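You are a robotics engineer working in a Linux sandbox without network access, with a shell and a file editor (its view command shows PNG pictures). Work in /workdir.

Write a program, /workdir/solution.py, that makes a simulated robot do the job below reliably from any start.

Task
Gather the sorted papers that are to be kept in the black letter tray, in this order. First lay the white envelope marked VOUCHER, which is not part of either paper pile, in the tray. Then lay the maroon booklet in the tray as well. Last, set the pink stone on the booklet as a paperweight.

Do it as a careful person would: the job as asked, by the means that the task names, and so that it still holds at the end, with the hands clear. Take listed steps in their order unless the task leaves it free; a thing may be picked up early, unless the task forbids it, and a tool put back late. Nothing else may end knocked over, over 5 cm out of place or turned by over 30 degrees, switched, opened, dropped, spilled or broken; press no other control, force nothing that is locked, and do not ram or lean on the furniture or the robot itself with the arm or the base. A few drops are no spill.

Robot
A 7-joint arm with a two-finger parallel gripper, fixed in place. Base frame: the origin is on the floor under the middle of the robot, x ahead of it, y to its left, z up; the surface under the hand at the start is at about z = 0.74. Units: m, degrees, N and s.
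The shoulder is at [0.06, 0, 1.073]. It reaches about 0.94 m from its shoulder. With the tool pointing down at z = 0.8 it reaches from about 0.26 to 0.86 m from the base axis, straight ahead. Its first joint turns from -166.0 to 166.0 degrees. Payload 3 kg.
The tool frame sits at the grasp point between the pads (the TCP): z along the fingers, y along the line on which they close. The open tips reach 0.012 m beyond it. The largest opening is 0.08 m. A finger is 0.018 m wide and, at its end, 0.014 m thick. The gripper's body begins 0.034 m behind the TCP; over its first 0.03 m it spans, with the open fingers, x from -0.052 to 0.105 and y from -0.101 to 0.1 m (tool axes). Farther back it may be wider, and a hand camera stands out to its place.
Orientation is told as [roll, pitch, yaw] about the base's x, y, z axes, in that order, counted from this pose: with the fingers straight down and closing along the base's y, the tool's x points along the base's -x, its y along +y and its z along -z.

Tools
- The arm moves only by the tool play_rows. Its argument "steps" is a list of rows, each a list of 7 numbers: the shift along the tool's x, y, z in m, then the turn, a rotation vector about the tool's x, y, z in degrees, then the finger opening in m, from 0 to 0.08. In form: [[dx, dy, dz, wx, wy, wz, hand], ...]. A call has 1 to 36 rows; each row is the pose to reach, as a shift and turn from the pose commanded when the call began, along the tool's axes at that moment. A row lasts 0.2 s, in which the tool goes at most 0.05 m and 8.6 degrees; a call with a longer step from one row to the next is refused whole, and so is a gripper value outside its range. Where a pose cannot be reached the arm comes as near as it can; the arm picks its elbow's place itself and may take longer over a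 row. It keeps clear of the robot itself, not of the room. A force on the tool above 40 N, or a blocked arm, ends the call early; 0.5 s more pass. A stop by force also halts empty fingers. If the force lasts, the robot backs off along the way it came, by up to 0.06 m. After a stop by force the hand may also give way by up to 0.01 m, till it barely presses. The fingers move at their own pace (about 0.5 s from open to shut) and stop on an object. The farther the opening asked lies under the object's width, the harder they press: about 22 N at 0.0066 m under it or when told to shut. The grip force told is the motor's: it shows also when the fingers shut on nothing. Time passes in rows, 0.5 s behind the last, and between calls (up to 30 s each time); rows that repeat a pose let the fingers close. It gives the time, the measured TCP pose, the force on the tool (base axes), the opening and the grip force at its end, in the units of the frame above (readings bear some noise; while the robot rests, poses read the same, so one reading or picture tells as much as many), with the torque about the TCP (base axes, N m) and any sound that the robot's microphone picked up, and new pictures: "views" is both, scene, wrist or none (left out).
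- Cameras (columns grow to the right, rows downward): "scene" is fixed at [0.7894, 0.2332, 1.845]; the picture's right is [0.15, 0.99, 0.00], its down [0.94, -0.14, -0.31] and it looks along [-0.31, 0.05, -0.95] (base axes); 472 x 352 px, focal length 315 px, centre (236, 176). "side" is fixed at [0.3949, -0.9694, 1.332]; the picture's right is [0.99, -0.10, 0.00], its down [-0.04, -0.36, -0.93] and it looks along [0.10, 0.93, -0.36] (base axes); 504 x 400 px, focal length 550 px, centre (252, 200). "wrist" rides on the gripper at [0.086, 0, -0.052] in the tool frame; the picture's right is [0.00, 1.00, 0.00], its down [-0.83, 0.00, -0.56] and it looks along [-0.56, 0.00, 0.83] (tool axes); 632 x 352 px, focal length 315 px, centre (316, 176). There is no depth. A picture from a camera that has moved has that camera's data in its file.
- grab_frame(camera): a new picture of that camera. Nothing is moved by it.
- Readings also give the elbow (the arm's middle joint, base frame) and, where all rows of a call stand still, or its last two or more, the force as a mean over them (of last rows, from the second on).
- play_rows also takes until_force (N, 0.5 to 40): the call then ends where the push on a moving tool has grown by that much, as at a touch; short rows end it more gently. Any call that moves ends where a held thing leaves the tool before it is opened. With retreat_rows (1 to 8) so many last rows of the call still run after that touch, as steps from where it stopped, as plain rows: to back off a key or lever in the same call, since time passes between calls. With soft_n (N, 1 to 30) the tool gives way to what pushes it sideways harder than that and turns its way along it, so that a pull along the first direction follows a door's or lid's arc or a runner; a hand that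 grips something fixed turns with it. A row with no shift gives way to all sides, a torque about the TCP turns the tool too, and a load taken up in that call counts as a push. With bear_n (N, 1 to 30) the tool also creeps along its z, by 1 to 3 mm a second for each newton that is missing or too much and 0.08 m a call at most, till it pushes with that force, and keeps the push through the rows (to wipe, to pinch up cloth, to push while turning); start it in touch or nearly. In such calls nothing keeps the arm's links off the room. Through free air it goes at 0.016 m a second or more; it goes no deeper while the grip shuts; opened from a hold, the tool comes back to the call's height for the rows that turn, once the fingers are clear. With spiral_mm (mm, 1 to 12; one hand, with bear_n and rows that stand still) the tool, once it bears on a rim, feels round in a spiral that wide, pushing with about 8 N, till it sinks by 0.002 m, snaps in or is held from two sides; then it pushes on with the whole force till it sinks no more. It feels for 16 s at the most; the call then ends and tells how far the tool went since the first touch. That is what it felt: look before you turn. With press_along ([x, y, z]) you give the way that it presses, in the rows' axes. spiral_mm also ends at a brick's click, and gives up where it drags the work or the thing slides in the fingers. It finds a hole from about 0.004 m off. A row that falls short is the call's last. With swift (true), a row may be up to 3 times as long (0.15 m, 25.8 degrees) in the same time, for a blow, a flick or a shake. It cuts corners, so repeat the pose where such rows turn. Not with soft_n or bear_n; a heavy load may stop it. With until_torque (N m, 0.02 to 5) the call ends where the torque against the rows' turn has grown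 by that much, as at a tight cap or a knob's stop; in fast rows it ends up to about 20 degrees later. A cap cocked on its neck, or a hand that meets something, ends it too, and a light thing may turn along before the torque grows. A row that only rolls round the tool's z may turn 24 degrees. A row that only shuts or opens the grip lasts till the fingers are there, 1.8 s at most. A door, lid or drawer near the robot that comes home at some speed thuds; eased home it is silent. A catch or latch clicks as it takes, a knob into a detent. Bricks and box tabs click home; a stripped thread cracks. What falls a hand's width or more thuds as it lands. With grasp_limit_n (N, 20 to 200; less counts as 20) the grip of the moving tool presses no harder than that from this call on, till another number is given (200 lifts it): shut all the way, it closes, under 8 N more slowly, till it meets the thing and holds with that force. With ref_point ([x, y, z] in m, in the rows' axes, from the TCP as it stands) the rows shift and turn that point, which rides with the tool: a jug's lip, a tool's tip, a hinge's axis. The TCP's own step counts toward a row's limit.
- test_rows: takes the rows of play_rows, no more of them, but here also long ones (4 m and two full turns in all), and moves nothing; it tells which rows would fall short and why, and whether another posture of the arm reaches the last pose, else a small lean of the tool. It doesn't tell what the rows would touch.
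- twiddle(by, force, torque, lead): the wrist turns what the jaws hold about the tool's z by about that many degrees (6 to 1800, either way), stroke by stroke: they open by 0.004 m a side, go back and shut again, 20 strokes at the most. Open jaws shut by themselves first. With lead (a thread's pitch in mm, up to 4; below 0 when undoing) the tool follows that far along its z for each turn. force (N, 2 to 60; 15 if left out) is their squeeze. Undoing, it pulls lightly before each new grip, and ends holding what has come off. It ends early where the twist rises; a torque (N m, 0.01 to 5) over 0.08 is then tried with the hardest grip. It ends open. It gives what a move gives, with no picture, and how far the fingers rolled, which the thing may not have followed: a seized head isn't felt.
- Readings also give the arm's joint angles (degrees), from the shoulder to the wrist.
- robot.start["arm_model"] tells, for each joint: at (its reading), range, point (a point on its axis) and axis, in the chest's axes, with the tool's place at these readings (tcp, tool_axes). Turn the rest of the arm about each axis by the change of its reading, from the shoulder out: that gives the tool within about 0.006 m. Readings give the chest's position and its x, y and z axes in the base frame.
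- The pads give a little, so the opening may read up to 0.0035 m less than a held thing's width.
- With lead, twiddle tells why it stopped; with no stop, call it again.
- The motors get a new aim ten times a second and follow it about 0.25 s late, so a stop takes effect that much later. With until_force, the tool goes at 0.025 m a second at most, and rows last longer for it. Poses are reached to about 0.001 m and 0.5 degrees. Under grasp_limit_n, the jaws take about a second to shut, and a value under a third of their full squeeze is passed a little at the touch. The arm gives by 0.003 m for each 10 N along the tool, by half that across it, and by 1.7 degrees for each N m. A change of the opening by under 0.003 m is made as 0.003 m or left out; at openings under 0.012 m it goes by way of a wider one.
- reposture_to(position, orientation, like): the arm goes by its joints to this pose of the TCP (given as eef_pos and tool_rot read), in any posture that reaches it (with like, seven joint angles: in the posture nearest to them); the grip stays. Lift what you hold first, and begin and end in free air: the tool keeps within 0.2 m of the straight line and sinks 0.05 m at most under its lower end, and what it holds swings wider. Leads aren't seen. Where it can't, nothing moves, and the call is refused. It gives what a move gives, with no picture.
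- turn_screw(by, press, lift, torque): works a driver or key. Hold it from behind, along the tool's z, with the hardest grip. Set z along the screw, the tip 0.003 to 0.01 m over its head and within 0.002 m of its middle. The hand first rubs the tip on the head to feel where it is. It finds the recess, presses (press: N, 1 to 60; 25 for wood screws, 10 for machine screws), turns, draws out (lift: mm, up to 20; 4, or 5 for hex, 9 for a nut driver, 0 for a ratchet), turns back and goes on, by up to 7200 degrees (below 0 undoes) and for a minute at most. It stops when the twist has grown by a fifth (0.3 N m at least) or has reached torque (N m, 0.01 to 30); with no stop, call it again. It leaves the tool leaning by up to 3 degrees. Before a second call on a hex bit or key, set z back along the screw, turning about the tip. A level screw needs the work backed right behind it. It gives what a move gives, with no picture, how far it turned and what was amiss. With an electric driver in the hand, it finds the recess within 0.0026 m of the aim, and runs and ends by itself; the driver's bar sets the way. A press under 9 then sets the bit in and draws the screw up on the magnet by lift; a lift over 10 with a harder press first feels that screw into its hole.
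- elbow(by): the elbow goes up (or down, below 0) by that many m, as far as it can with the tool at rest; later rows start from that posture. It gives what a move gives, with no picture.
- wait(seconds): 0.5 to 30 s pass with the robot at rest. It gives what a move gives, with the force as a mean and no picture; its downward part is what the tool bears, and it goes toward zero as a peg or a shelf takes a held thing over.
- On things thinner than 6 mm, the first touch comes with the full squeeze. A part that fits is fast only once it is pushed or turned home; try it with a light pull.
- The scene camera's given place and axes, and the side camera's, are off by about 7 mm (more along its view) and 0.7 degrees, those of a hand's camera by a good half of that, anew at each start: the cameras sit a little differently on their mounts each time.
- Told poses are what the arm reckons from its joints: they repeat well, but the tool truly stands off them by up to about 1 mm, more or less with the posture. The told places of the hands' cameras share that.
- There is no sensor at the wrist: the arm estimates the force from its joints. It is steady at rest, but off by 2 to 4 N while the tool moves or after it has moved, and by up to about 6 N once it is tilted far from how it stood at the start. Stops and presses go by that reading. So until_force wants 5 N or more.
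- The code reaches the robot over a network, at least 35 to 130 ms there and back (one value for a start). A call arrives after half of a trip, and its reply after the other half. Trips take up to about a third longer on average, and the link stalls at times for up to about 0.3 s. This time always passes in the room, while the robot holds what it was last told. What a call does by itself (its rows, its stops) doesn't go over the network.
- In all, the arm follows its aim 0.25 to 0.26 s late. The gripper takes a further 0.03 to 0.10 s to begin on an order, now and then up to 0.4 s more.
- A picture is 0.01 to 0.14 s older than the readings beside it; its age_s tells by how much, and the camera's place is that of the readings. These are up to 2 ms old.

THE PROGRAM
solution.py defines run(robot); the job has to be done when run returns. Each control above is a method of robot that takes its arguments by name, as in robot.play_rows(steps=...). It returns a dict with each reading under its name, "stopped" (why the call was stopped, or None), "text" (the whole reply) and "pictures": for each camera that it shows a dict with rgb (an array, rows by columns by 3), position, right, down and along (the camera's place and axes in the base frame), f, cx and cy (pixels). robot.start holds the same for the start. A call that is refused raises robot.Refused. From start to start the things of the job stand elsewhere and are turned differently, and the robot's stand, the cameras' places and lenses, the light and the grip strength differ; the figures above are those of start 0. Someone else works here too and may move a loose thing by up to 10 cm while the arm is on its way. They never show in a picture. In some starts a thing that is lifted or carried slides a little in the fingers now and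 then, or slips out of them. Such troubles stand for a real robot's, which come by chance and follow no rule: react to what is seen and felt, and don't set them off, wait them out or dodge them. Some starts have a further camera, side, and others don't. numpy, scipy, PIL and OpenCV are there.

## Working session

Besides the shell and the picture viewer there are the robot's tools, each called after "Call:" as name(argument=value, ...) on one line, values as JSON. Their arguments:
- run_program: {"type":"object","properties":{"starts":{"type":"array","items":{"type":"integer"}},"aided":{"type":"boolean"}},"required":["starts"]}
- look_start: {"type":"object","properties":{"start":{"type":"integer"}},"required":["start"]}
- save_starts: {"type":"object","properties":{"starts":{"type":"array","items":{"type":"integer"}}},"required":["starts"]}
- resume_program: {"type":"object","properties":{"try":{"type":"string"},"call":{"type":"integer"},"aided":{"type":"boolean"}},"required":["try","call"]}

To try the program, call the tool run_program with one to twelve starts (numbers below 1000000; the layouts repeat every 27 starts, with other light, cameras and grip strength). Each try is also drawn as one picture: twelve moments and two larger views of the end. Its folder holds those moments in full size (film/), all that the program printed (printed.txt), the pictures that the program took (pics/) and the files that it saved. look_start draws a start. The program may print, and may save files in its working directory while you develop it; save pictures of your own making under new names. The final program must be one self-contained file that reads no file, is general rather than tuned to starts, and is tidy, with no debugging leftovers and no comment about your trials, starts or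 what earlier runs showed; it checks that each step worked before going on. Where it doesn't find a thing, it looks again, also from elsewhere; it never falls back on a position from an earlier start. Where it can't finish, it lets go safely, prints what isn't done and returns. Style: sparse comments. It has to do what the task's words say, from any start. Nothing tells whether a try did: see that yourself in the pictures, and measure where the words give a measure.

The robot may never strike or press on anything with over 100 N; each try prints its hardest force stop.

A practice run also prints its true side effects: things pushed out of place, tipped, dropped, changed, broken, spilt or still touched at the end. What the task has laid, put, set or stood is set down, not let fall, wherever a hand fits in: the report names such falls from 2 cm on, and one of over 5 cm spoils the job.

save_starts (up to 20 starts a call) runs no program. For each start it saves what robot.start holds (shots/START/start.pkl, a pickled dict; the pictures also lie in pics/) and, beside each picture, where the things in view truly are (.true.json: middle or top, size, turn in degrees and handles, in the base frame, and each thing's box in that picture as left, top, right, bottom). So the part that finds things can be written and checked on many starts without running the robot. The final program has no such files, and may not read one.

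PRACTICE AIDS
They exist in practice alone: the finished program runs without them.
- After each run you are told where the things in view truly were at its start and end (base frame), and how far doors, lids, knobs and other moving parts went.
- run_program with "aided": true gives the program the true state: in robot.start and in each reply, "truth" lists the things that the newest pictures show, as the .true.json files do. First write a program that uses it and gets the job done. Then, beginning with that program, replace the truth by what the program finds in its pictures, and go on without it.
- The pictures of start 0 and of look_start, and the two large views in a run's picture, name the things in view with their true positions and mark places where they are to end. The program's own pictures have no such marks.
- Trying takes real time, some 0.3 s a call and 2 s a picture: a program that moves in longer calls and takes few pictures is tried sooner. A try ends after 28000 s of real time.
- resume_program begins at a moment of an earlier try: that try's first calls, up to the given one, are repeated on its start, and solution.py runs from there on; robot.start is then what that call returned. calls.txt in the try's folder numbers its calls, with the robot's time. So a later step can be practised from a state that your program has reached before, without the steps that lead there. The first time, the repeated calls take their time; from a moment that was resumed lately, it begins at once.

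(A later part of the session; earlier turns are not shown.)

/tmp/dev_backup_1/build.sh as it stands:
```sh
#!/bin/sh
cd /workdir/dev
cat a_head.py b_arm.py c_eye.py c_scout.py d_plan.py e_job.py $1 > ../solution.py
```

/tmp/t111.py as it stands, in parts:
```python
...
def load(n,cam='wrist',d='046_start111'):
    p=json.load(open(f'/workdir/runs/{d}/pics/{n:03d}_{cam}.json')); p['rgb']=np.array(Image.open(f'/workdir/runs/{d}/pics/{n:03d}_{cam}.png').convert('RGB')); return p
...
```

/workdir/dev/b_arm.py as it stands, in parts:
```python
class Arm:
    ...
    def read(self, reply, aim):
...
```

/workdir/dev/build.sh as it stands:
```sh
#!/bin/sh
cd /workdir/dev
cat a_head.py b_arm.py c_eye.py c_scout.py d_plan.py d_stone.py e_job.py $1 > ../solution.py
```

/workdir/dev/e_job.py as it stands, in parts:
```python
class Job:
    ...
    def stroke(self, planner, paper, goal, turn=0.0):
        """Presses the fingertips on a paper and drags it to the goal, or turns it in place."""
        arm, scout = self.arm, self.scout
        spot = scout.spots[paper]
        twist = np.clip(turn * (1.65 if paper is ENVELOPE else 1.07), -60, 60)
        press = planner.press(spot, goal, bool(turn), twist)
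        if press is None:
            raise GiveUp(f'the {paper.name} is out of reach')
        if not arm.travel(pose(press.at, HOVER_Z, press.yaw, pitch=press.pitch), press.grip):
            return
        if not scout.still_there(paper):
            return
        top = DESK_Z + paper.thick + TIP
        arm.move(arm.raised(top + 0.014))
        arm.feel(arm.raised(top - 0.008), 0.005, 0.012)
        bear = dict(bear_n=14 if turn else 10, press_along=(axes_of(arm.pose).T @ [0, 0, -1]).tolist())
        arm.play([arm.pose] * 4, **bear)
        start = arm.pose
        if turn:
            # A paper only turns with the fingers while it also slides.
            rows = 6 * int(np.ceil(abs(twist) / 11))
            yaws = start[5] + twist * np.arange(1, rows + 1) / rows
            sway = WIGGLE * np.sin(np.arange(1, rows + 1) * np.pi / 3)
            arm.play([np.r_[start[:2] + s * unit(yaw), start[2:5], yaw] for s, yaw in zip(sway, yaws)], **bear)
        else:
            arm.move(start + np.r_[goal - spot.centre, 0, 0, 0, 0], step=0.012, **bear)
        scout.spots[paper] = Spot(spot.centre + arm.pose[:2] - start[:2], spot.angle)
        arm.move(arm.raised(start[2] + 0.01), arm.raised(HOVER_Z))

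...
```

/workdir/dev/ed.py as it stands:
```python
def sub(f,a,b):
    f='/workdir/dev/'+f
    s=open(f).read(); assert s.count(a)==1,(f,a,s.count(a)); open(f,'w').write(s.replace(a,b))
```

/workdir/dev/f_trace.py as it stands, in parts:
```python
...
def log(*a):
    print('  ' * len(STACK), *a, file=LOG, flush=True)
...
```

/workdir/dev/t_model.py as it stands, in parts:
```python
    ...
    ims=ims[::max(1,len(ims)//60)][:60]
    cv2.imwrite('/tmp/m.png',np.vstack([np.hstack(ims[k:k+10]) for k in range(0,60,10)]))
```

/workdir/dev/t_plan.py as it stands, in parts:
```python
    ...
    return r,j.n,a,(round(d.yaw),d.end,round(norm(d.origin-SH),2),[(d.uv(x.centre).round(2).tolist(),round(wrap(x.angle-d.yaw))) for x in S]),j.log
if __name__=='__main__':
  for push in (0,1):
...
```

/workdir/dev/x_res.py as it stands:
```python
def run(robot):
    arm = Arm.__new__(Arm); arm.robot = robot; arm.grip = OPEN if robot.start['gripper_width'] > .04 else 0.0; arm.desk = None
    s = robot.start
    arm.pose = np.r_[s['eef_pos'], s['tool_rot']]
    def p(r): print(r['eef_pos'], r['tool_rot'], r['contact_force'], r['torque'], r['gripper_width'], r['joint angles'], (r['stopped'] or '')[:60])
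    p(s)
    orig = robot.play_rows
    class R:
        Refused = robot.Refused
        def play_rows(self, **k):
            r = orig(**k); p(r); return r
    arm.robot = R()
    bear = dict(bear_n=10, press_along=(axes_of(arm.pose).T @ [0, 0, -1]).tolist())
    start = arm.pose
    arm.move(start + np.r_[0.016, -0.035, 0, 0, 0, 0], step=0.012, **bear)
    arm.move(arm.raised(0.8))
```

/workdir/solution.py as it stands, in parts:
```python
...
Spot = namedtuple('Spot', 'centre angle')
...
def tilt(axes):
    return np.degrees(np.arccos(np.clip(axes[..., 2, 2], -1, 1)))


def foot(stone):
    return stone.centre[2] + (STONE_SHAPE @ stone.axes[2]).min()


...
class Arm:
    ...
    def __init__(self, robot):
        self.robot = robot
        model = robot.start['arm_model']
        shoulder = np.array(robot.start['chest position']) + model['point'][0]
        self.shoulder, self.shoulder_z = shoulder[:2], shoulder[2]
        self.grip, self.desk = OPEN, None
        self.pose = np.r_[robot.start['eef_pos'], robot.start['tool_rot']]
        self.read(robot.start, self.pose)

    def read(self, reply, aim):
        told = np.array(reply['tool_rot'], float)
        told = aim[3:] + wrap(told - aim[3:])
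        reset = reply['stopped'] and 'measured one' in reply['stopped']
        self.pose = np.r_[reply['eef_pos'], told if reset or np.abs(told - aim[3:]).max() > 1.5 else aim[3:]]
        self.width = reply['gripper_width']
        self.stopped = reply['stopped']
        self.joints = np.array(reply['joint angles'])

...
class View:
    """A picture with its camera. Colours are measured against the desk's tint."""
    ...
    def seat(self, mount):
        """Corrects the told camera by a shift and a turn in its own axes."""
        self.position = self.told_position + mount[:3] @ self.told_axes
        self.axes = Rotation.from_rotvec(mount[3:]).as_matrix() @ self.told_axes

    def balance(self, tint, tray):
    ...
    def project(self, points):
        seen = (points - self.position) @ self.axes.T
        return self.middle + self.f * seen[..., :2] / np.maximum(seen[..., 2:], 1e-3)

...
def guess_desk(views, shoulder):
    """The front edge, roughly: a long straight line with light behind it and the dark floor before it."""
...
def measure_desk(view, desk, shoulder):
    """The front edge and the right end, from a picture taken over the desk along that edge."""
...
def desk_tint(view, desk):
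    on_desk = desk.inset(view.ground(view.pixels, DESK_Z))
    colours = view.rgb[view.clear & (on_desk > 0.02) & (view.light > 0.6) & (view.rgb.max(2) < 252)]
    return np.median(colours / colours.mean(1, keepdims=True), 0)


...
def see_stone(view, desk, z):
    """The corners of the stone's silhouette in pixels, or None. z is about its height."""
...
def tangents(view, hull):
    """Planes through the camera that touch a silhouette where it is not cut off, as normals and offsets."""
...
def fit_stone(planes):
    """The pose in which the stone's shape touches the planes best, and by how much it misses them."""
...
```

Call:
resume_program(try="050_start140", call=42)

```text
start 140: the program ran to its end; ended at 87 s after 5 calls; force stops 0; side effects: mail voucher is still touched; picture: runs/055_start140/film.png
truly, at the start (base frame, m): voucher envelope middle [0.669, -0.138, 0.741], turned 53.0 degrees; letter tray top [0.334, 0.355, 0.744], turned 142.0 degrees; maroon booklet middle [0.556, 0.021, 0.742], turned -139.0 degrees; rose quartz stone middle [0.312, 0.746, 0.803], turned -40.0 degrees
truly, at the end (base frame, m): voucher envelope middle [0.753, -0.16, 0.741], turned 81.0 degrees; letter tray top [0.334, 0.355, 0.744], turned 142.0 degrees; maroon booklet middle [0.556, 0.021, 0.742], turned -139.0 degrees; rose quartz stone middle [0.312, 0.746, 0.803], turned -40.0 degrees; black pen middle [0.935, 0.153, 0.803], turned -145.0 degrees; black pen middle [0.95, 0.149, 0.8], turned -164.0 degrees; speckled pen cup middle [0.951, 0.161, 0.79], turned -45.0 degrees; blue pen middle [0.961, 0.152, 0.801], turned -163.0 degrees; black pen middle [0.962, 0.165, 0.8], turned -171.0 degrees; teal marker cap middle [0.937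, 0.191, 0.857], turned -119.0 degrees
[-3.2, 0.3, 12.9] [  0.6952  -0.1649   0.7534  -0.1     -0.2    -35.9   ]
True None [ 0.6942 -0.1655  0.7533 -0.1    -0.2    24.1   ] [-22.   46.5   7.7  99.8  -9.8  34.3 -32.4]
True None [  0.6946  -0.1631   0.7532  -0.1     -0.2    -35.9   ] [-10.5  46.2  -4.   99.9   5.2  34.1  18.1]
True None [ 0.6941 -0.1655  0.7535 -0.1    -0.2    24.1   ] [-21.3  46.5   7.   99.8  -9.1  34.4 -32.9]
True None [  0.694   -0.1634   0.7532  -0.1     -0.2    -35.9   ] [ -9.9  46.2  -4.7 100.1   5.9  33.9  17.7]
True None [ 0.6939 -0.1659  0.7529 -0.1    -0.2    24.1   ] [-20.7  46.3   6.3 100.3  -8.6  33.4 -32.9]
```

Call:
resume_program(try="050_start146", call=39)

```text
start 146: the program ran to its end; ended at 89 s after 5 calls; force stops 0; side effects: mail voucher is still touched; picture: runs/056_start146/film.png
truly, at the start (base frame, m): voucher envelope middle [0.713, 0.004, 0.741], turned -124.0 degrees; letter tray top [0.358, 0.421, 0.744], turned 155.0 degrees; maroon booklet middle [0.654, 0.192, 0.742], turned -55.0 degrees; rose quartz stone middle [0.348, 0.782, 0.803], turned -40.0 degrees; letter tray middle [0.358, 0.421, 0.773], turned 155.0 degrees; navy box lid middle [0.254, 0.772, 0.759], turned -47.0 degrees; dried starfish middle [0.24, 0.797, 0.783], turned 3.0 degrees; note sheet middle [0.454, 0.647, 0.74], its own corners [[0.366, 0.667, 0.74], [0.402, 0.574, 0.74], [0.542, 0.627, 0.74], [0.506, 0.721, 0.74]], 100% lying open
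truly, at the end (base frame, m): voucher envelope middle [0.757, -0.018, 0.741], turned -87.0 degrees; letter tray top [0.358, 0.421, 0.744], turned 155.0 degrees; maroon booklet middle [0.654, 0.192, 0.742], turned -55.0 degrees; rose quartz stone middle [0.348, 0.782, 0.803], turned -40.0 degrees; green highlighter cap middle [0.959, 0.188, 0.847], turned -118.0 degrees; speckled pen cup middle [0.986, 0.196, 0.79], turned -45.0 degrees; small return envelope middle [0.967, 0.301, 0.74], turned 49.0 degrees; brown paper bag middle [0.958, -0.35, 0.885]
[-4.6, -0.1, 13.7] [ 6.975e-01 -3.380e-02  7.529e-01  0.000e+00 -2.000e-01 -3.420e+01]
True None [ 0.6964 -0.0346  0.753   0.     -0.2    25.8   ] [-10.3  44.2   7.2 104.5  -9.4  31.9 -22.8]
True None [ 6.965e-01 -3.290e-02  7.531e-01  0.000e+00 -2.000e-01 -3.420e+01] [  1.3  44.   -4.3 104.3   5.9  32.2  27.2]
True None [ 0.6966 -0.0351  0.7533  0.     -0.2    25.8   ] [ -9.8  44.2   6.7 104.3  -8.9  32.2 -22.9]
True None [ 6.969e-01 -3.260e-02  7.531e-01  0.000e+00 -2.000e-01 -3.420e+01] [  1.9  44.   -4.9 104.5   6.4  31.6  27.1]
True None [ 0.6965 -0.0356  0.7524  0.     -0.2    25.8   ] [ -9.   44.1   5.8 104.7  -9.   31.4 -22.6]
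```

```bash
cd /workdir; cat > dev/turns.py <<'E'
import re, sys, glob, numpy as np
out={'envelope':[], 'booklet':[]}
for f in sorted(glob.glob(sys.argv[1]+'/log.txt')):
    L=open(f).read().split('\n'); last={}; pend=None
    for l in L:
        m=re.match(r'\s*find (\w+) -> \[\s*([-\d.]+)\s+([-\d.]+)\s*\] (-?\d+)',l)
        if m:
            n=m[1]; s=np.array([float(m[2]),float(m[3]),float(m[4])])
            if pend and pend[0]==n:
                tw=np.clip(pend[1]*(1.65 if n=='envelope' else 1.07),-60,60)
                d=(s[2]-last[n][2]+90)%180-90
                out[n].append((abs(tw), d*np.sign(tw), 1000*np.hypot(*(s-last[n])[:2])))
            pend=None; last[n]=s
        m=re.match(r'\s*stroke  (\w+) \[.*\] (-?[\d.]+)',l)
        if m: pend=(m[1], float(m[2]))
        if 'STOP' in l or 'False' in l: pend=None
for n,v in out.items():
    v=np.array(v); big=v[v[:,0]>50]
    print(n,len(v),len(big),'ratio',np.percentile(big[:,1]/big[:,0],[0,10,50,90,100]).round(2),'drift',np.percentile(big[:,2],[0,10,50,90,100]).round(0), 'small ratio', np.percentile((v[:,1]/v[:,0])[v[:,0]<=50],[0,10,50,90,100]).round(2))
E
python3 dev/turns.py 'runs/0[45][09]_*'; cd dev; python3 - <<'E'
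from ed import sub
sub('e_job.py', "bear_n=14 if turn else 10,", "bear_n=10,")
E
./build.sh f_trace.py
```

```text
envelope 32 20 ratio [0.47 0.55 0.63 0.67 0.73] drift [ 4.  5.  8. 14. 15.] small ratio [0.47 0.48 0.59 0.66 0.68]
booklet 28 10 ratio [0.88 0.9  0.93 0.99 1.03] drift [0. 0. 2. 4. 4.] small ratio [0.84 0.86 0.91 0.95 0.99]
```

Call:
run_program(starts=[147,149,150,151,152,153,154,155,156,157,158,159])

```text
start 147: the program ran to its end; ended at 341 s after 197 calls; force stops 0; side effects: none; picture: runs/057_start147/film.png
truly, at the start (base frame, m): voucher envelope middle [0.819, -0.184, 0.741], turned -96.0 degrees; letter tray top [0.34, 0.32, 0.744], turned 41.0 degrees; maroon booklet middle [0.722, 0.092, 0.742], turned 78.0 degrees; rose quartz stone middle [0.383, 0.746, 0.803], turned -40.0 degrees; letter tray middle [0.34, 0.32, 0.772], turned 41.0 degrees
truly, at the end (base frame, m): voucher envelope middle [0.312, 0.357, 0.745], turned 41.0 degrees; letter tray top [0.34, 0.32, 0.744], turned 41.0 degrees; maroon booklet middle [0.304, 0.361, 0.747], turned 130.0 degrees; rose quartz stone middle [0.303, 0.363, 0.778], turned -140.0 degrees; letter tray middle [0.34, 0.32, 0.772], turned 41.0 degrees
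truly, parts that move: button of the front black pen slides from 0 (shut) to 6 (open) mm: -0 at the start, -0 to -0 on the way, -0 at the end; button of the side black pen slides from 0 (shut) to 6 (open) mm: -0 at the start, -0 to -0 on the way, -0 at the end; button of the blue pen slides from 0 (shut) to 6 (open) mm: -0 at the start, -0 to -0 on the way, -0 at the end; top pages of the notebook turns from 0 (shut) to 178 (open) degrees: -0 at the start, -0 to -0 on the way, -0 at the end; near louvred closet door turns from 0 (shut) to 75 (open) degrees: 0 at the start, 0 to 0 on the way, 0 at the end

start 149: the program ran to its end; ended at 334 s after 287 calls; force stops 0; side effects: none; picture: runs/057_start149/film.png
truly, at the start (base frame, m): voucher envelope middle [0.59, -0.024, 0.741], turned 147.0 degrees; letter tray top [0.382, 0.326, 0.744], turned -123.0 degrees; maroon booklet middle [0.677, 0.157, 0.742], turned 21.0 degrees; rose quartz stone middle [0.347, 0.782, 0.803], turned -40.0 degrees; letter tray middle [0.382, 0.326, 0.772], turned -123.0 degrees
truly, at the end (base frame, m): voucher envelope middle [0.344, 0.358, 0.745], turned -122.0 degrees; letter tray top [0.382, 0.326, 0.744], turned -123.0 degrees; maroon booklet middle [0.337, 0.362, 0.747], turned 148.0 degrees; rose quartz stone middle [0.336, 0.363, 0.778], turned -123.0 degrees; letter tray middle [0.382, 0.326, 0.772], turned -123.0 degrees
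truly, parts that move: button of the front black pen slides from 0 (shut) to 6 (open) mm: -0 at the start, -0 to -0 on the way, -0 at the end; button of the side black pen slides from 0 (shut) to 6 (open) mm: -0 at the start, -0 to -0 on the way, -0 at the end; button of the rear black pen slides from 0 (shut) to 6 (open) mm: -0 at the start, -0 to -0 on the way, -0 at the end; button of the blue pen slides from 0 (shut) to 6 (open) mm: -0 at the start, -0 to -0 on the way, -0 at the end; top pages of the notebook turns from 0 (shut) to 178 (open) degrees: -0 at the start, -0 to -0 on the way, -0 at the end; near louvred closet door turns from 0 (shut) to 75 (open) degrees: 0 at the start, 0 to 0 on the way, 0 at the end

start 150: the program ran to its end; ended at 299 s after 171 calls; force stops 0; side effects: none; picture: runs/057_start150/film.png
truly, at the start (base frame, m): voucher envelope middle [0.841, -0.085, 0.741], turned 149.0 degrees; letter tray top [0.445, 0.229, 0.744], turned -49.0 degrees; maroon booklet middle [0.652, 0.062, 0.742], turned -138.0 degrees; rose quartz stone middle [0.383, 0.746, 0.803], turned -40.0 degrees; letter tray middle [0.445, 0.229, 0.772], turned -49.0 degrees
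truly, at the end (base frame, m): voucher envelope middle [0.429, 0.215, 0.745], turned -50.0 degrees; letter tray top [0.445, 0.229, 0.744], turned -49.0 degrees; maroon booklet middle [0.403, 0.193, 0.747], turned 40.0 degrees; rose quartz stone middle [0.402, 0.192, 0.778], turned -140.0 degrees; letter tray middle [0.445, 0.229, 0.772], turned -49.0 degrees
truly, parts that move: button of the front black pen slides from 0 (shut) to 6 (open) mm: -0 at the start, -0 to -0 on the way, -0 at the end; button of the rear black pen slides from 0 (shut) to 6 (open) mm: -0 at the start, -0 to -0 on the way, -0 at the end; button of the side black pen slides from 0 (shut) to 6 (open) mm: -0 at the start, -0 to -0 on the way, -0 at the end; closet side desk drawer slides from 0 (shut) to 300 (open) mm: 0 at the start, 0 to 0 on the way, 0 at the end; top pages of the notebook turns from 0 (shut) to 178 (open) degrees: -0 at the start, -0 to -0 on the way, -0 at the end; near louvred closet door turns from 0 (shut) to 75 (open) degrees: 0 at the start, 0 to 0 on the way, 0 at the end

start 151: the program ran to its end; ended at 344 s after 196 calls; force stops 0; side effects: none; picture: runs/057_start151/film.png
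truly, at the start (base frame, m): voucher envelope middle [0.773, -0.159, 0.741], turned 58.0 degrees; letter tray top [0.381, 0.308, 0.744], turned -42.0 degrees; maroon booklet middle [0.603, 0.134, 0.742], turned 31.0 degrees; rose quartz stone middle [0.312, 0.746, 0.803], turned -40.0 degrees; letter tray middle [0.381, 0.308, 0.772], turned -42.0 degrees; note sheet middle [0.418, 0.612, 0.74], its own corners [[0.33, 0.631, 0.74], [0.366, 0.538, 0.74], [0.506, 0.592, 0.74], [0.47, 0.685, 0.74]], 100% lying open
truly, at the end (base frame, m): voucher envelope middle [0.354, 0.275, 0.745], turned -42.0 degrees; letter tray top [0.381, 0.308, 0.744], turned -42.0 degrees; maroon booklet middle [0.35, 0.268, 0.747], turned -132.0 degrees; rose quartz stone middle [0.348, 0.27, 0.778], turned -132.0 degrees; letter tray middle [0.381, 0.308, 0.772], turned -42.0 degrees
truly, parts that move: button of the rear black pen slides from 0 (shut) to 6 (open) mm: -0 at the start, -0 to -0 on the way, -0 at the end; button of the front black pen slides from 0 (shut) to 6 (open) mm: -0 at the start, -0 to -0 on the way, -0 at the end; button of the blue pen slides from 0 (shut) to 6 (open) mm: -0 at the start, -0 to -0 on the way, -0 at the end; button of the side black pen slides from 0 (shut) to 6 (open) mm: -0 at the start, -0 to -0 on the way, -0 at the end; closet side desk drawer slides from 0 (shut) to 300 (open) mm: 0 at the start, 0 to 0 on the way, 0 at the end; top pages of the notebook turns from 0 (shut) to 178 (open) degrees: -0 at the start, -0 to -0 on the way, -0 at the end; near louvred closet door turns from 0 (shut) to 75 (open) degrees: 0 at the start, 0 to 0 on the way, 0 at the end

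start 152: the program ran to its end; ended at 352 s after 215 calls; force stops 0; side effects: none; picture: runs/057_start152/film.png
truly, at the start (base frame, m): voucher envelope middle [0.685, -0.039, 0.741], turned 178.0 degrees; letter tray top [0.347, 0.346, 0.744], turned 163.0 degrees; maroon booklet middle [0.516, 0.058, 0.742], turned 140.0 degrees; rose quartz stone middle [0.312, 0.746, 0.803], turned -40.0 degrees; letter tray middle [0.347, 0.346, 0.772], turned 163.0 degrees; note sheet middle [0.418, 0.612, 0.74], its own corners [[0.33, 0.632, 0.74], [0.366, 0.538, 0.74], [0.506, 0.592, 0.74], [0.47, 0.685, 0.74]], 100% lying open
truly, at the end (base frame, m): voucher envelope middle [0.335, 0.31, 0.745], turned -17.0 degrees; letter tray top [0.347, 0.346, 0.744], turned 163.0 degrees; maroon booklet middle [0.331, 0.302, 0.747], turned 73.0 degrees; rose quartz stone middle [0.327, 0.302, 0.778], turned -111.0 degrees; letter tray middle [0.347, 0.346, 0.772], turned 163.0 degrees
truly, parts that move: button of the front black pen slides from 0 (shut) to 6 (open) mm: -0 at the start, -0 to -0 on the way, -0 at the end; button of the rear black pen slides from 0 (shut) to 6 (open) mm: -0 at the start, -0 to -0 on the way, -0 at the end; button of the side black pen slides from 0 (shut) to 6 (open) mm: -0 at the start, -0 to -0 on the way, -0 at the end; top pages of the notebook turns from 0 (shut) to 178 (open) degrees: -0 at the start, -0 to -0 on the way, -0 at the end; near louvred closet door turns from 0 (shut) to 75 (open) degrees: 0 at the start, 0 to 0 on the way, 0 at the end

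start 153: the program ran to its end; ended at 363 s after 246 calls; force stops 0; side effects: none; picture: runs/057_start153/film.png
truly, at the start (base frame, m): voucher envelope middle [0.817, 0.015, 0.741], turned 74.0 degrees; letter tray top [0.394, 0.367, 0.744], turned 137.0 degrees; maroon booklet middle [0.578, 0.111, 0.742], turned -174.0 degrees; rose quartz stone middle [0.347, 0.782, 0.803], turned -40.0 degrees; letter tray middle [0.394, 0.367, 0.772], turned 137.0 degrees
truly, at the end (base frame, m): voucher envelope middle [0.366, 0.338, 0.745], turned -43.0 degrees; letter tray top [0.394, 0.367, 0.744], turned 137.0 degrees; maroon booklet middle [0.359, 0.333, 0.747], turned 47.0 degrees; rose quartz stone middle [0.357, 0.335, 0.778], turned -140.0 degrees; letter tray middle [0.394, 0.367, 0.772], turned 137.0 degrees
truly, parts that move: button of the front black pen slides from 0 (shut) to 6 (open) mm: -0 at the start, -0 to -0 on the way, -0 at the end; button of the rear black pen slides from 0 (shut) to 6 (open) mm: -0 at the start, -0 to -0 on the way, -0 at the end; button of the blue pen slides from 0 (shut) to 6 (open) mm: -0 at the start, -0 to -0 on the way, -0 at the end; button of the side black pen slides from 0 (shut) to 6 (open) mm: -0 at the start, -0 to -0 on the way, -0 at the end; top pages of the notebook turns from 0 (shut) to 178 (open) degrees: -0 at the start, -0 to -0 on the way, -0 at the end; near louvred closet door turns from 0 (shut) to 75 (open) degrees: 0 at the start, 0 to 0 on the way, 0 at the end

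start 154: the program ran to its end; ended at 387 s after 215 calls; force stops 1, the hardest at 40 N; side effects: none; picture: runs/057_start154/film.png
truly, at the start (base frame, m): voucher envelope middle [0.801, -0.069, 0.741], turned -159.0 degrees; letter tray top [0.356, 0.353, 0.744], turned 140.0 degrees; maroon booklet middle [0.545, 0.084, 0.742], turned -44.0 degrees; rose quartz stone middle [0.383, 0.746, 0.803], turned -40.0 degrees; letter tray middle [0.356, 0.353, 0.772], turned 140.0 degrees; note sheet middle [0.489, 0.612, 0.74], its own corners [[0.401, 0.631, 0.74], [0.437, 0.538, 0.74], [0.577, 0.592, 0.74], [0.541, 0.685, 0.74]], 100% lying open
truly, at the end (base frame, m): voucher envelope middle [0.328, 0.323, 0.745], turned -40.0 degrees; letter tray top [0.356, 0.353, 0.744], turned 140.0 degrees; maroon booklet middle [0.323, 0.317, 0.747], turned -129.0 degrees; rose quartz stone middle [0.32, 0.319, 0.778], turned -130.0 degrees; letter tray middle [0.356, 0.353, 0.772], turned 140.0 degrees
truly, parts that move: button of the front black pen slides from 0 (shut) to 6 (open) mm: -0 at the start, -0 to -0 on the way, -0 at the end; button of the side black pen slides from 0 (shut) to 6 (open) mm: -0 at the start, -0 to -0 on the way, -0 at the end; button of the blue pen slides from 0 (shut) to 6 (open) mm: -0 at the start, -0 to -0 on the way, -0 at the end; top pages of the notebook turns from 0 (shut) to 178 (open) degrees: -0 at the start, -0 to -0 on the way, -0 at the end; near louvred closet door turns from 0 (shut) to 75 (open) degrees: 0 at the start, 0 to 0 on the way, 0 at the end

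start 155: the program ran to its end; ended at 300 s after 192 calls; force stops 0; side effects: none; picture: runs/057_start155/film.png
truly, at the start (base frame, m): voucher envelope middle [0.736, -0.002, 0.741], turned 140.0 degrees; letter tray top [0.41, 0.34, 0.744], turned -45.0 degrees; maroon booklet middle [0.577, 0.132, 0.742], turned 28.0 degrees; rose quartz stone middle [0.312, 0.746, 0.803], turned -40.0 degrees; letter tray middle [0.41, 0.34, 0.772], turned -45.0 degrees
truly, at the end (base frame, m): voucher envelope middle [0.38, 0.318, 0.745], turned -45.0 degrees; letter tray top [0.41, 0.34, 0.744], turned -45.0 degrees; maroon booklet middle [0.375, 0.311, 0.747], turned -135.0 degrees; rose quartz stone middle [0.376, 0.304, 0.778], turned -50.0 degrees; letter tray middle [0.41, 0.34, 0.772], turned -45.0 degrees
truly, parts that move: button of the front black pen slides from 0 (shut) to 6 (open) mm: -0 at the start, -0 to -0 on the way, -0 at the end; button of the rear black pen slides from 0 (shut) to 6 (open) mm: -0 at the start, -0 to -0 on the way, -0 at the end; button of the side black pen slides from 0 (shut) to 6 (open) mm: -0 at the start, -0 to -0 on the way, -0 at the end; button of the blue pen slides from 0 (shut) to 6 (open) mm: -0 at the start, -0 to -0 on the way, -0 at the end; top pages of the notebook turns from 0 (shut) to 178 (open) degrees: -0 at the start, -0 to -0 on the way, -0 at the end; near louvred closet door turns from 0 (shut) to 75 (open) degrees: 0 at the start, 0 to 0 on the way, 0 at the end

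start 156: the program ran to its end; ended at 357 s after 207 calls; force stops 0; side effects: none; picture: runs/057_start156/film.png
truly, at the start (base frame, m): voucher envelope middle [0.887, -0.103, 0.741], turned -33.0 degrees; letter tray top [0.443, 0.261, 0.744], turned 129.0 degrees; maroon booklet middle [0.651, 0.011, 0.742], turned 68.0 degrees; rose quartz stone middle [0.383, 0.746, 0.803], turned -40.0 degrees
truly, at the end (base frame, m): voucher envelope middle [0.411, 0.236, 0.745], turned 129.0 degrees; letter tray top [0.443, 0.261, 0.744], turned 129.0 degrees; maroon booklet middle [0.405, 0.231, 0.747], turned -141.0 degrees; rose quartz stone middle [0.402, 0.233, 0.778], turned -152.0 degrees; letter tray middle [0.443, 0.261, 0.772], turned 129.0 degrees
truly, parts that move: button of the front black pen slides from 0 (shut) to 6 (open) mm: -0 at the start, -0 to -0 on the way, -0 at the end; button of the rear black pen slides from 0 (shut) to 6 (open) mm: -0 at the start, -0 to -0 on the way, -0 at the end; button of the side black pen slides from 0 (shut) to 6 (open) mm: -0 at the start, -0 to -0 on the way, -0 at the end; button of the blue pen slides from 0 (shut) to 6 (open) mm: -0 at the start, -0 to -0 on the way, -0 at the end; top pages of the notebook turns from 0 (shut) to 178 (open) degrees: -0 at the start, -0 to -0 on the way, -0 at the end; near louvred closet door turns from 0 (shut) to 75 (open) degrees: 0 at the start, 0 to 0 on the way, 0 at the end

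start 157: the program ran to its end; ended at 357 s after 203 calls; force stops 1, the hardest at 40 N; side effects: none; picture: runs/057_start157/film.png
truly, at the start (base frame, m): voucher envelope middle [0.363, -0.401, 0.741], turned -24.0 degrees; letter tray top [0.444, 0.048, 0.744], turned -69.0 degrees; maroon booklet middle [0.495, -0.252, 0.742], turned 89.0 degrees; rose quartz stone middle [0.698, 0.307, 0.803], turned -85.0 degrees; letter tray middle [0.444, 0.048, 0.773], turned -69.0 degrees
truly, at the end (base frame, m): voucher envelope middle [0.407, 0.036, 0.745], turned 111.0 degrees; letter tray top [0.444, 0.048, 0.744], turned -69.0 degrees; maroon booklet middle [0.401, 0.034, 0.747], turned -158.0 degrees; rose quartz stone middle [0.398, 0.032, 0.778], turned -65.0 degrees; letter tray middle [0.444, 0.048, 0.772], turned -69.0 degrees; note sheet middle [0.678, 0.137, 0.74], its own corners [[0.63, 0.213, 0.74], [0.589, 0.122, 0.74], [0.726, 0.061, 0.74], [0.767, 0.152, 0.74]], 100% lying open
truly, parts that move: button of the front black pen slides from 0 (shut) to 6 (open) mm: -0 at the start, -0 to -0 on the way, -0 at the end; button of the side black pen slides from 0 (shut) to 6 (open) mm: -0 at the start, -0 to -0 on the way, -0 at the end; button of the blue pen slides from 0 (shut) to 6 (open) mm: -0 at the start, -0 to -0 on the way, -0 at the end; top pages of the notebook turns from 0 (shut) to 178 (open) degrees: -0 at the start, -0 to -0 on the way, -0 at the end; near louvred closet door turns from 0 (shut) to 75 (open) degrees: 0 at the start, 0 to 0 on the way, 0 at the end

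start 158: the program ran to its end; ended at 333 s after 195 calls; force stops 0; side effects: none; picture: runs/057_start158/film.png
truly, at the start (base frame, m): voucher envelope middle [0.753, -0.145, 0.741], turned -10.0 degrees; letter tray top [0.482, 0.269, 0.744], turned -48.0 degrees; maroon booklet middle [0.627, 0.056, 0.742], turned 139.0 degrees; rose quartz stone middle [0.312, 0.746, 0.803], turned -40.0 degrees; letter tray middle [0.482, 0.269, 0.772], turned -48.0 degrees; note sheet middle [0.418, 0.612, 0.74], its own corners [[0.33, 0.632, 0.74], [0.366, 0.538, 0.74], [0.506, 0.592, 0.74], [0.47, 0.685, 0.74]], 100% lying open
truly, at the end (base frame, m): voucher envelope middle [0.453, 0.245, 0.745], turned 132.0 degrees; letter tray top [0.482, 0.269, 0.744], turned -48.0 degrees; maroon booklet middle [0.444, 0.24, 0.747], turned 42.0 degrees; rose quartz stone middle [0.441, 0.24, 0.778], turned -50.0 degrees; letter tray middle [0.482, 0.269, 0.772], turned -48.0 degrees
truly, parts that move: button of the front black pen slides from 0 (shut) to 6 (open) mm: -0 at the start, -0 to -0 on the way, -0 at the end; button of the rear black pen slides from 0 (shut) to 6 (open) mm: -0 at the start, -0 to -0 on the way, -0 at the end; button of the side black pen slides from 0 (shut) to 6 (open) mm: -0 at the start, -0 to -0 on the way, -0 at the end; button of the blue pen slides from 0 (shut) to 6 (open) mm: -0 at the start, -0 to -0 on the way, -0 at the end; top pages of the notebook turns from 0 (shut) to 178 (open) degrees: -0 at the start, -0 to -0 on the way, -0 at the end; near louvred closet door turns from 0 (shut) to 75 (open) degrees: 0 at the start, 0 to 0 on the way, 0 at the end

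start 159: the program ran to its end; ended at 600 s after 440 calls; force stops 0; side effects: rose quartz tipped; rose quartz was dropped, not set down; rose quartz stone was let fall 10 cm into its place; picture: runs/057_start159/film.png
truly, at the start (base frame, m): voucher envelope middle [0.697, -0.109, 0.741], turned -64.0 degrees; letter tray top [0.393, 0.328, 0.744], turned -58.0 degrees; maroon booklet middle [0.766, 0.063, 0.742], turned -131.0 degrees; rose quartz stone middle [0.383, 0.746, 0.803], turned -40.0 degrees
truly, at the end (base frame, m): voucher envelope middle [0.358, 0.304, 0.745], turned 122.0 degrees; letter tray top [0.393, 0.328, 0.744], turned -58.0 degrees; maroon booklet middle [0.352, 0.302, 0.747], turned 33.0 degrees; rose quartz stone middle [0.429, 0.543, 0.764], turned 111.0 degrees; note sheet middle [0.487, 0.608, 0.74], its own corners [[0.399, 0.627, 0.74], [0.436, 0.534, 0.74], [0.575, 0.59, 0.74], [0.538, 0.683, 0.74]], 100% lying open; navy box lid middle [0.289, 0.737, 0.759], turned -47.0 degrees; dried starfish middle [0.276, 0.762, 0.783], turned 3.0 degrees; letter tray middle [0.393, 0.328, 0.772], turned -58.0 degrees; labelled envelope middle [0.452, 0.845, 0.741], turned -54.0 degrees; stapled clinic bill middle [0.758, 0.607, 0.742], turned 121.0 degrees; phone bill envelope middle [0.752, 0.675, 0.757], turned 42.0 degrees; car tax envelope middle [0.747, 0.682, 0.745], turned 40.0 degrees; folded receipt middle [0.768, 0.643, 0.762], turned 45.0 degrees; black pen middle [0.526, 0.923, 0.769], turned -21.0 degrees; water bill envelope middle [0.771, 0.637, 0.761], turned 46.0 degrees; stapled lease middle [0.767, 0.623, 0.743], turned 135.0 degrees
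truly, parts that move: button of the front black pen slides from 0 (shut) to 6 (open) mm: -0 at the start, -0 to -0 on the way, -0 at the end; button of the rear black pen slides from 0 (shut) to 6 (open) mm: -0 at the start, -0 to -0 on the way, -0 at the end; button of the side black pen slides from 0 (shut) to 6 (open) mm: -0 at the start, -0 to -0 on the way, -0 at the end; button of the blue pen slides from 0 (shut) to 6 (open) mm: -0 at the start, -0 to -0 on the way, -0 at the end; top pages of the notebook turns from 0 (shut) to 178 (open) degrees: -0 at the start, -0 to -0 on the way, -0 at the end; near louvred closet door turns from 0 (shut) to 75 (open) degrees: 0 at the start, 0 to 0 on the way, 0 at the end
Not done (the stone was not found): the stone is not on the booklet
```

```bash
cd /workdir; python3 dev/turns.py 'runs/057_*'; grep -n -A60 "find_stone" runs/057_start159/log.txt | cut -c1-200 | head -50; for s in 154 157; do grep -B2 -A1 STOP runs/057_start$s/log.txt | cut -c1-130; done; grep -c . runs/057_start149/log.txt; grep -E "pics [0-9][0-9]" runs/057_*/log.txt | cut -c1-160
```

```text
envelope 20 9 ratio [0.4  0.41 0.48 0.54 0.57] drift [ 4.  5.  7. 14. 14.] small ratio [0.41 0.42 0.48 0.51 0.53]
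booklet 14 4 ratio [0.92 0.92 0.95 0.97 0.97] drift [0. 1. 2. 3. 3.] small ratio [0.81 0.84 0.91 0.96 0.98]
29: find_stone -> [-0.302  0.459] foot 0.774 tilt 0  pics 3 #131
30- find booklet -> [-0.007  0.121] -12  pics 1 #134
31-   plan [  0.385   0.747   0.8     0.     25.    232.527] [  0.352   0.301   0.776   0.     25.    142.527]
32-   feel True [-1. -0.  0.] calls 1 [-2.9, -1.1, 2.9] False
33-     STOP #143 stopped in row 7: the held thing left the tool; the commanded pose is now the measured one
34-   carry_stone [  0.352   0.301   0.776   0.     25.    142.527] -> False w 0.0 q [ 61.  32.   2. 111. -46.  24. -98.] #143
35- move_stone [-0.302  0.459] foot 0.774 tilt 0 -> False w 0.08 q [  60.   22.    5.  117.  -42.   29. -101.] #145
36- find_tray -> [0.002 0.172] 77  pics 1 #148
37- let_go -> None  #440
 find booklet -> [0.283 0.104] -31  pics 1 #123
 stroke  booklet [0.283 0.104] 31.313
   STOP #130 stopped in row 2: the force on the tool passed its limit at 40 N (the readings are from after the stop); the commande
 find booklet -> [0.284 0.105] -31  pics 1 #133
 find envelope -> [0.449 0.093] 67  pics 1 #33
 stroke  envelope [0.449 0.093] -66.633
   STOP #39 stopped in row 23: the force on the tool passed its limit at 40 N (the readings are from after the stop); the commande
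 find envelope -> [0.451 0.097] 47  pics 1 #42
42
runs/057_start149/log.txt:   calibrate -> None [1.146 0.835 1.368] [0.19  0.101 0.001] pics 20 #36
runs/057_start149/log.txt: find envelope -> [0.472 0.078] 12  pics 24 #90
runs/057_start153/log.txt:   calibrate -> None [ 0.048 -1.589  2.721] [ 0.026  0.129 -0.14 ] pics 18 #30
```

View /workdir/runs/057_start159/film.png

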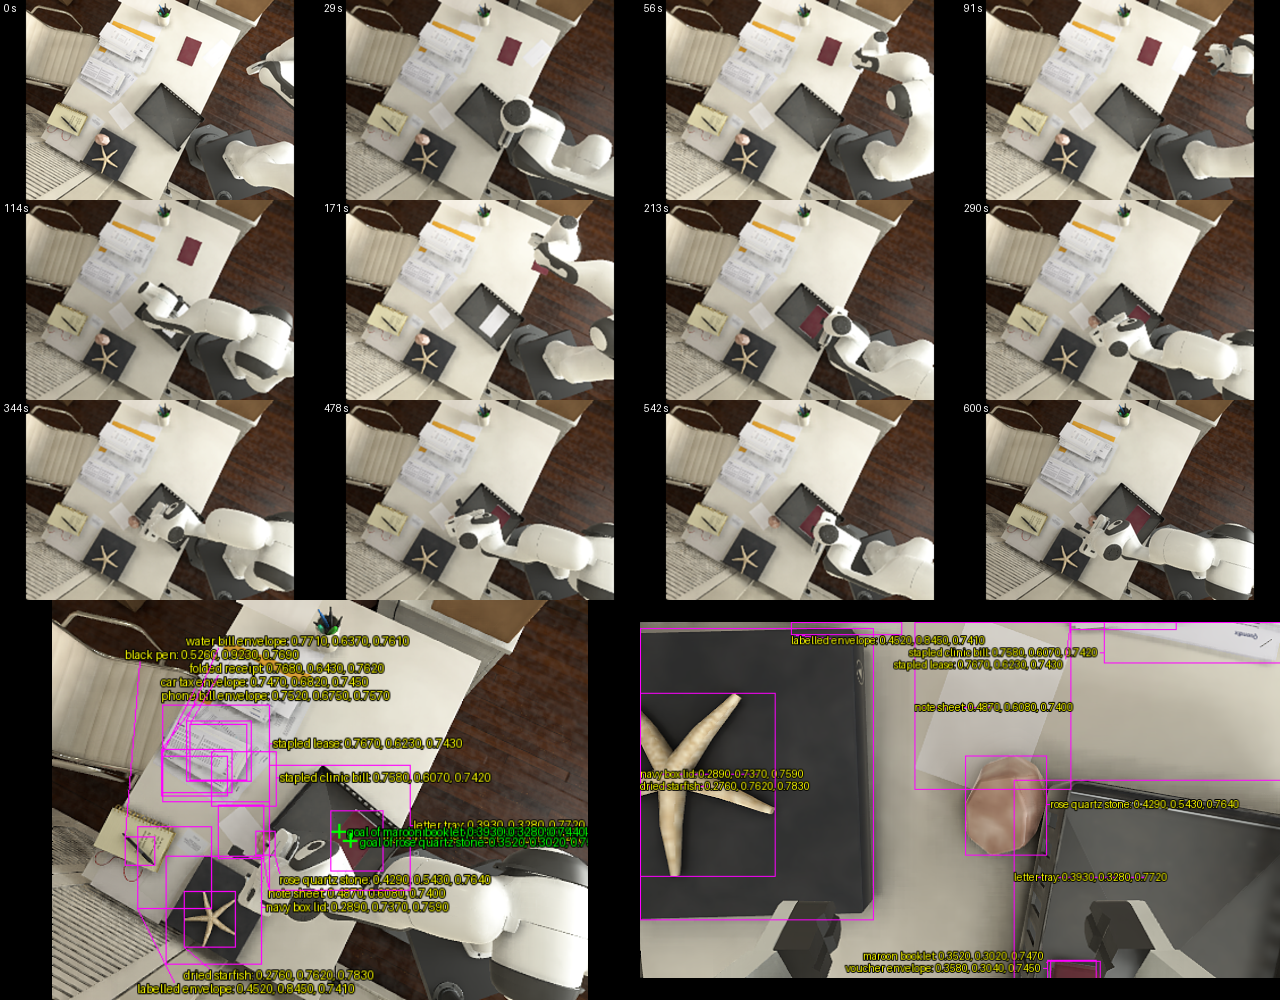

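```bash
cd /workdir; dev/build.sh; cat > /tmp/t159.py <<'E'
import sys, pickle, numpy as np, cv2, re
sys.path.insert(0,'/workdir')
from solution import *
np.set_printoptions(precision=3, suppress=True, linewidth=160)
R = pickle.load(open('/workdir/runs/057_start159/rec.pkl','rb'))
r=[r for r in R if r['tag']=='survey' and r['cam']=='wrist'][-1]
v=View(r['pic'],0.08)
sh=np.array([0.06,0.0])
views=[View(x['pic'],0.08 if x['cam']=='wrist' else None) for x in R if x['tag']=='survey'][:2]
desk=measure_desk(v, guess_desk(views, sh), sh); print(desk.yaw, desk.origin, desk.end)
tint=desk_tint(v,desk)
tray=Spot(np.array([0.393,0.328]), -58+270)
S=[r for r in R if r['n']>148 and r['cam']=='wrist']
def mk(r):
    v=View(r['pic'],r['reply']['gripper_width']); v.seat(r['mount']); v.balance(tint,tray); return v
if __name__=='__main__':
    ims=[]; prev=None
    for r in S[:24]:
        v=mk(r); h=see_stone(v,desk,0.764)
        im=r['pic']['rgb'].copy()
        c=v.project(np.array([0.429,0.543,0.764])).astype(int)
        if h is not None:
            cv2.polylines(im,[h],True,(0,255,0),1); pl=tangents(v,h)
            if prev is not None and len(pl)>12 and len(prev)>12:
                st,miss=fit_stone(np.vstack([prev,pl])); print(r['n'], r['reply']['eef_pos'], r['reply']['tool_rot'], len(pl), st.centre, round(tilt(st.axes)), round(foot(st),4), round(miss*1000,2))
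            prev=pl
        else: prev=None; print(r['n'],None)
        im=cv2.copyMakeBorder(im,400,400,400,400,0)[c[1]+400-90:c[1]+400+90,c[0]+400-90:c[0]+400+90]
        if im.shape[:2]!=(180,180): im=np.zeros((180,180,3),np.uint8)
        im=im.copy(); cv2.putText(im,str(r['n']),(2,14),0,0.5,(255,0,0)); ims.append(im)
    cv2.imwrite('/tmp/m.png', np.vstack([np.hstack(ims[i:i+8]) for i in range(0,24,8)])[...,::-1])
E
python3 /tmp/t159.py
```

```text
-45.106337568379104 [0.271 0.211] 0.7460000000000002
153 [0.2881, 0.587, 0.9195] [0.3, 32.0, -133.0] 36 [0.425 0.561 0.795] 16 0.764 5.16
155 [0.3988, 0.4799, 0.9207] [0.0, 32.1, -132.9] 36 [0.427 0.549 0.773] 56 0.738 6.28
157 [0.3406, 0.5339, 0.9199] [0.3, 32.1, -133.0] 36 [0.428 0.551 0.787] 0 0.7623 5.99
159 [0.4093, 0.449, 0.9201] [0.0, 32.1, -132.9] 36 [0.428 0.548 0.779] 53 0.744 6.31
161 [0.3229, 0.5309, 0.9203] [0.3, 32.1, -133.1] 36 [0.427 0.547 0.778] 58 0.7435 6.13
163 [0.4195, 0.5065, 0.9197] [0.1, 32.0, -132.9] 36 [0.428 0.551 0.79 ] 57 0.7485 5.39
165 [0.3775, 0.5469, 0.9197] [0.3, 32.1, -133.0] 36 [0.432 0.553 0.793] 15 0.7626 6.05
168 [0.3156, 0.4805, 1.0497] [0.0, -0.2, 61.9] 36 [0.432 0.553 0.775] 135 0.7429 6.51
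171 [0.4103, 0.4521, 0.9202] [0.3, 31.9, -138.5] 36 [0.431 0.547 0.782] 24 0.7493 5.78
173 [0.3337, 0.5428, 0.9201] [0.2, 31.8, -138.7] 36 [0.43  0.554 0.797] 23 0.7646 5.49
175 [0.3939, 0.4758, 0.9201] [0.2, 31.9, -138.5] 36 [0.428 0.556 0.803] 18 0.7719 4.75
177 [0.3436, 0.5347, 0.9199] [0.2, 32.0, -138.6] 36 [0.429 0.555 0.806] 18 0.7749 4.3
179 [0.3994, 0.454, 0.92] [0.2, 31.9, -138.5] 36 [0.431 0.553 0.798] 20 0.7661 5.21
181 [0.3221, 0.5432, 0.9202] [0.2, 31.9, -138.5] 36 [0.43  0.554 0.793] 22 0.7601 5.46
183 [0.4201, 0.5098, 0.9195] [0.2, 32.0, -138.5] 36 [0.429 0.551 0.79 ] 58 0.7486 5.21
185 [0.3824, 0.554, 0.9202] [0.4, 31.9, -138.6] 36 [0.433 0.553 0.793] 0 0.7683 6.05
188 [0.4213, 0.4707, 0.9199] [0.0, 32.1, -138.5] 36 [0.43  0.55  0.781] 48 0.7464 6.77
190 [0.3445, 0.5603, 0.9198] [0.0, 32.1, -138.5] 36 [0.429 0.549 0.779] 52 0.7434 6.43
192 [0.3967, 0.4768, 0.9205] [0.0, 32.1, -138.5] 36 [0.43  0.557 0.802] 19 0.7708 4.97
194 [0.3473, 0.5351, 0.9198] [0.0, 32.1, -138.5] 36 [0.429 0.555 0.807] 19 0.7756 4.33
196 [0.4039, 0.4534, 0.9199] [0.0, 32.1, -138.5] 36 [0.43  0.553 0.801] 24 0.7692 5.04
198 [0.3264, 0.5419, 0.9197] [0.0, 32.1, -138.5] 36 [0.429 0.554 0.797] 21 0.7648 5.38
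200 [0.4207, 0.5125, 0.9198] [0.0, 32.0, -138.4] 36 [0.429 0.551 0.791] 57 0.7497 5.38
```

View /tmp/m.png

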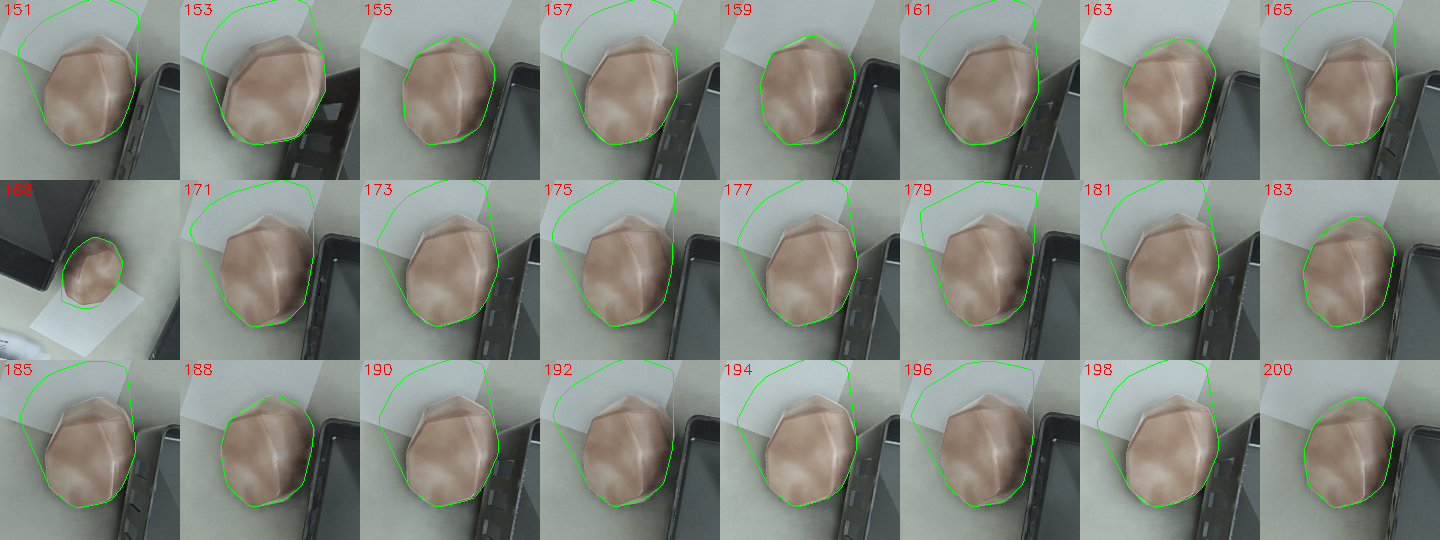

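```bash
cd /workdir; cat > /tmp/t159b.py <<'E'
import sys; sys.path.insert(0,'/tmp')
from t159 import *
for r in S[:3]:
    v=mk(r)
    for name,p in (('sheet',[0.45,0.59,0.74]),('sheet2',[0.47,0.58,0.74]),('desk',[0.37,0.56,0.74]),('stone',[0.429,0.543,0.785])):
        c=v.project(np.array(p)).astype(int); s=np.s_[c[1]-3:c[1]+3,c[0]-3:c[0]+3]
        print(r['n'],name,v.red[s].mean().round(3),v.blue[s].mean().round(3),v.light[s].mean().round(2))
E
python3 /tmp/t159b.py; ls dev; ls -d runs/*/rec.pkl | wc -l; du -sh runs
```

```text
-45.106337568379104 [0.271 0.211] 0.7460000000000002
151 sheet 0.017 0.011 0.93
151 sheet2 0.014 0.017 0.96
151 desk 0.017 -0.034 0.83
151 stone 0.187 -0.106 0.75
153 sheet 0.017 0.013 0.94
153 sheet2 0.013 0.02 0.98
153 desk 0.011 -0.02 0.91
153 stone 0.222 -0.115 0.7
155 sheet 0.018 0.013 0.91
155 sheet2 0.013 0.017 0.92
155 desk 0.02 -0.039 0.81
155 stone 0.185 -0.107 0.72
a_head.py
arm.py
b_arm.py
build.sh
c_eye.py
c_scout.py
c_stub.py
common.py
core.py
d_plan.py
d_stone.py
d_stone_old.txt
e_job.py
ed.py
f1.py
f_trace.py
hull.py
ik1.py
ik2.py
jumps.py
keep_trace.py
lib.py
m1.png
m2.png
m3.png
mont.py
p1.py
q.py
r1.py
s1.py
s2.py
s3.py
s4.py
s5.py
show.py
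sum.py
t1.py
t_ang.py
t_desk.py
t_fit.py
t_model.py
t_model2.py
t_model3.py
t_mount.py
t_mount2.py
t_paper.py
t_plan.py
t_right.py
t_stone.py
t_tray.py
tile.py
turns.py
v.py
x_bear.py
x_drag.py
x_end.py
x_lift.py
x_probe.py
x_res.py
x_res2.py
x_right.py
x_stone.py
x_sway.py
144
8.7G	runs
```

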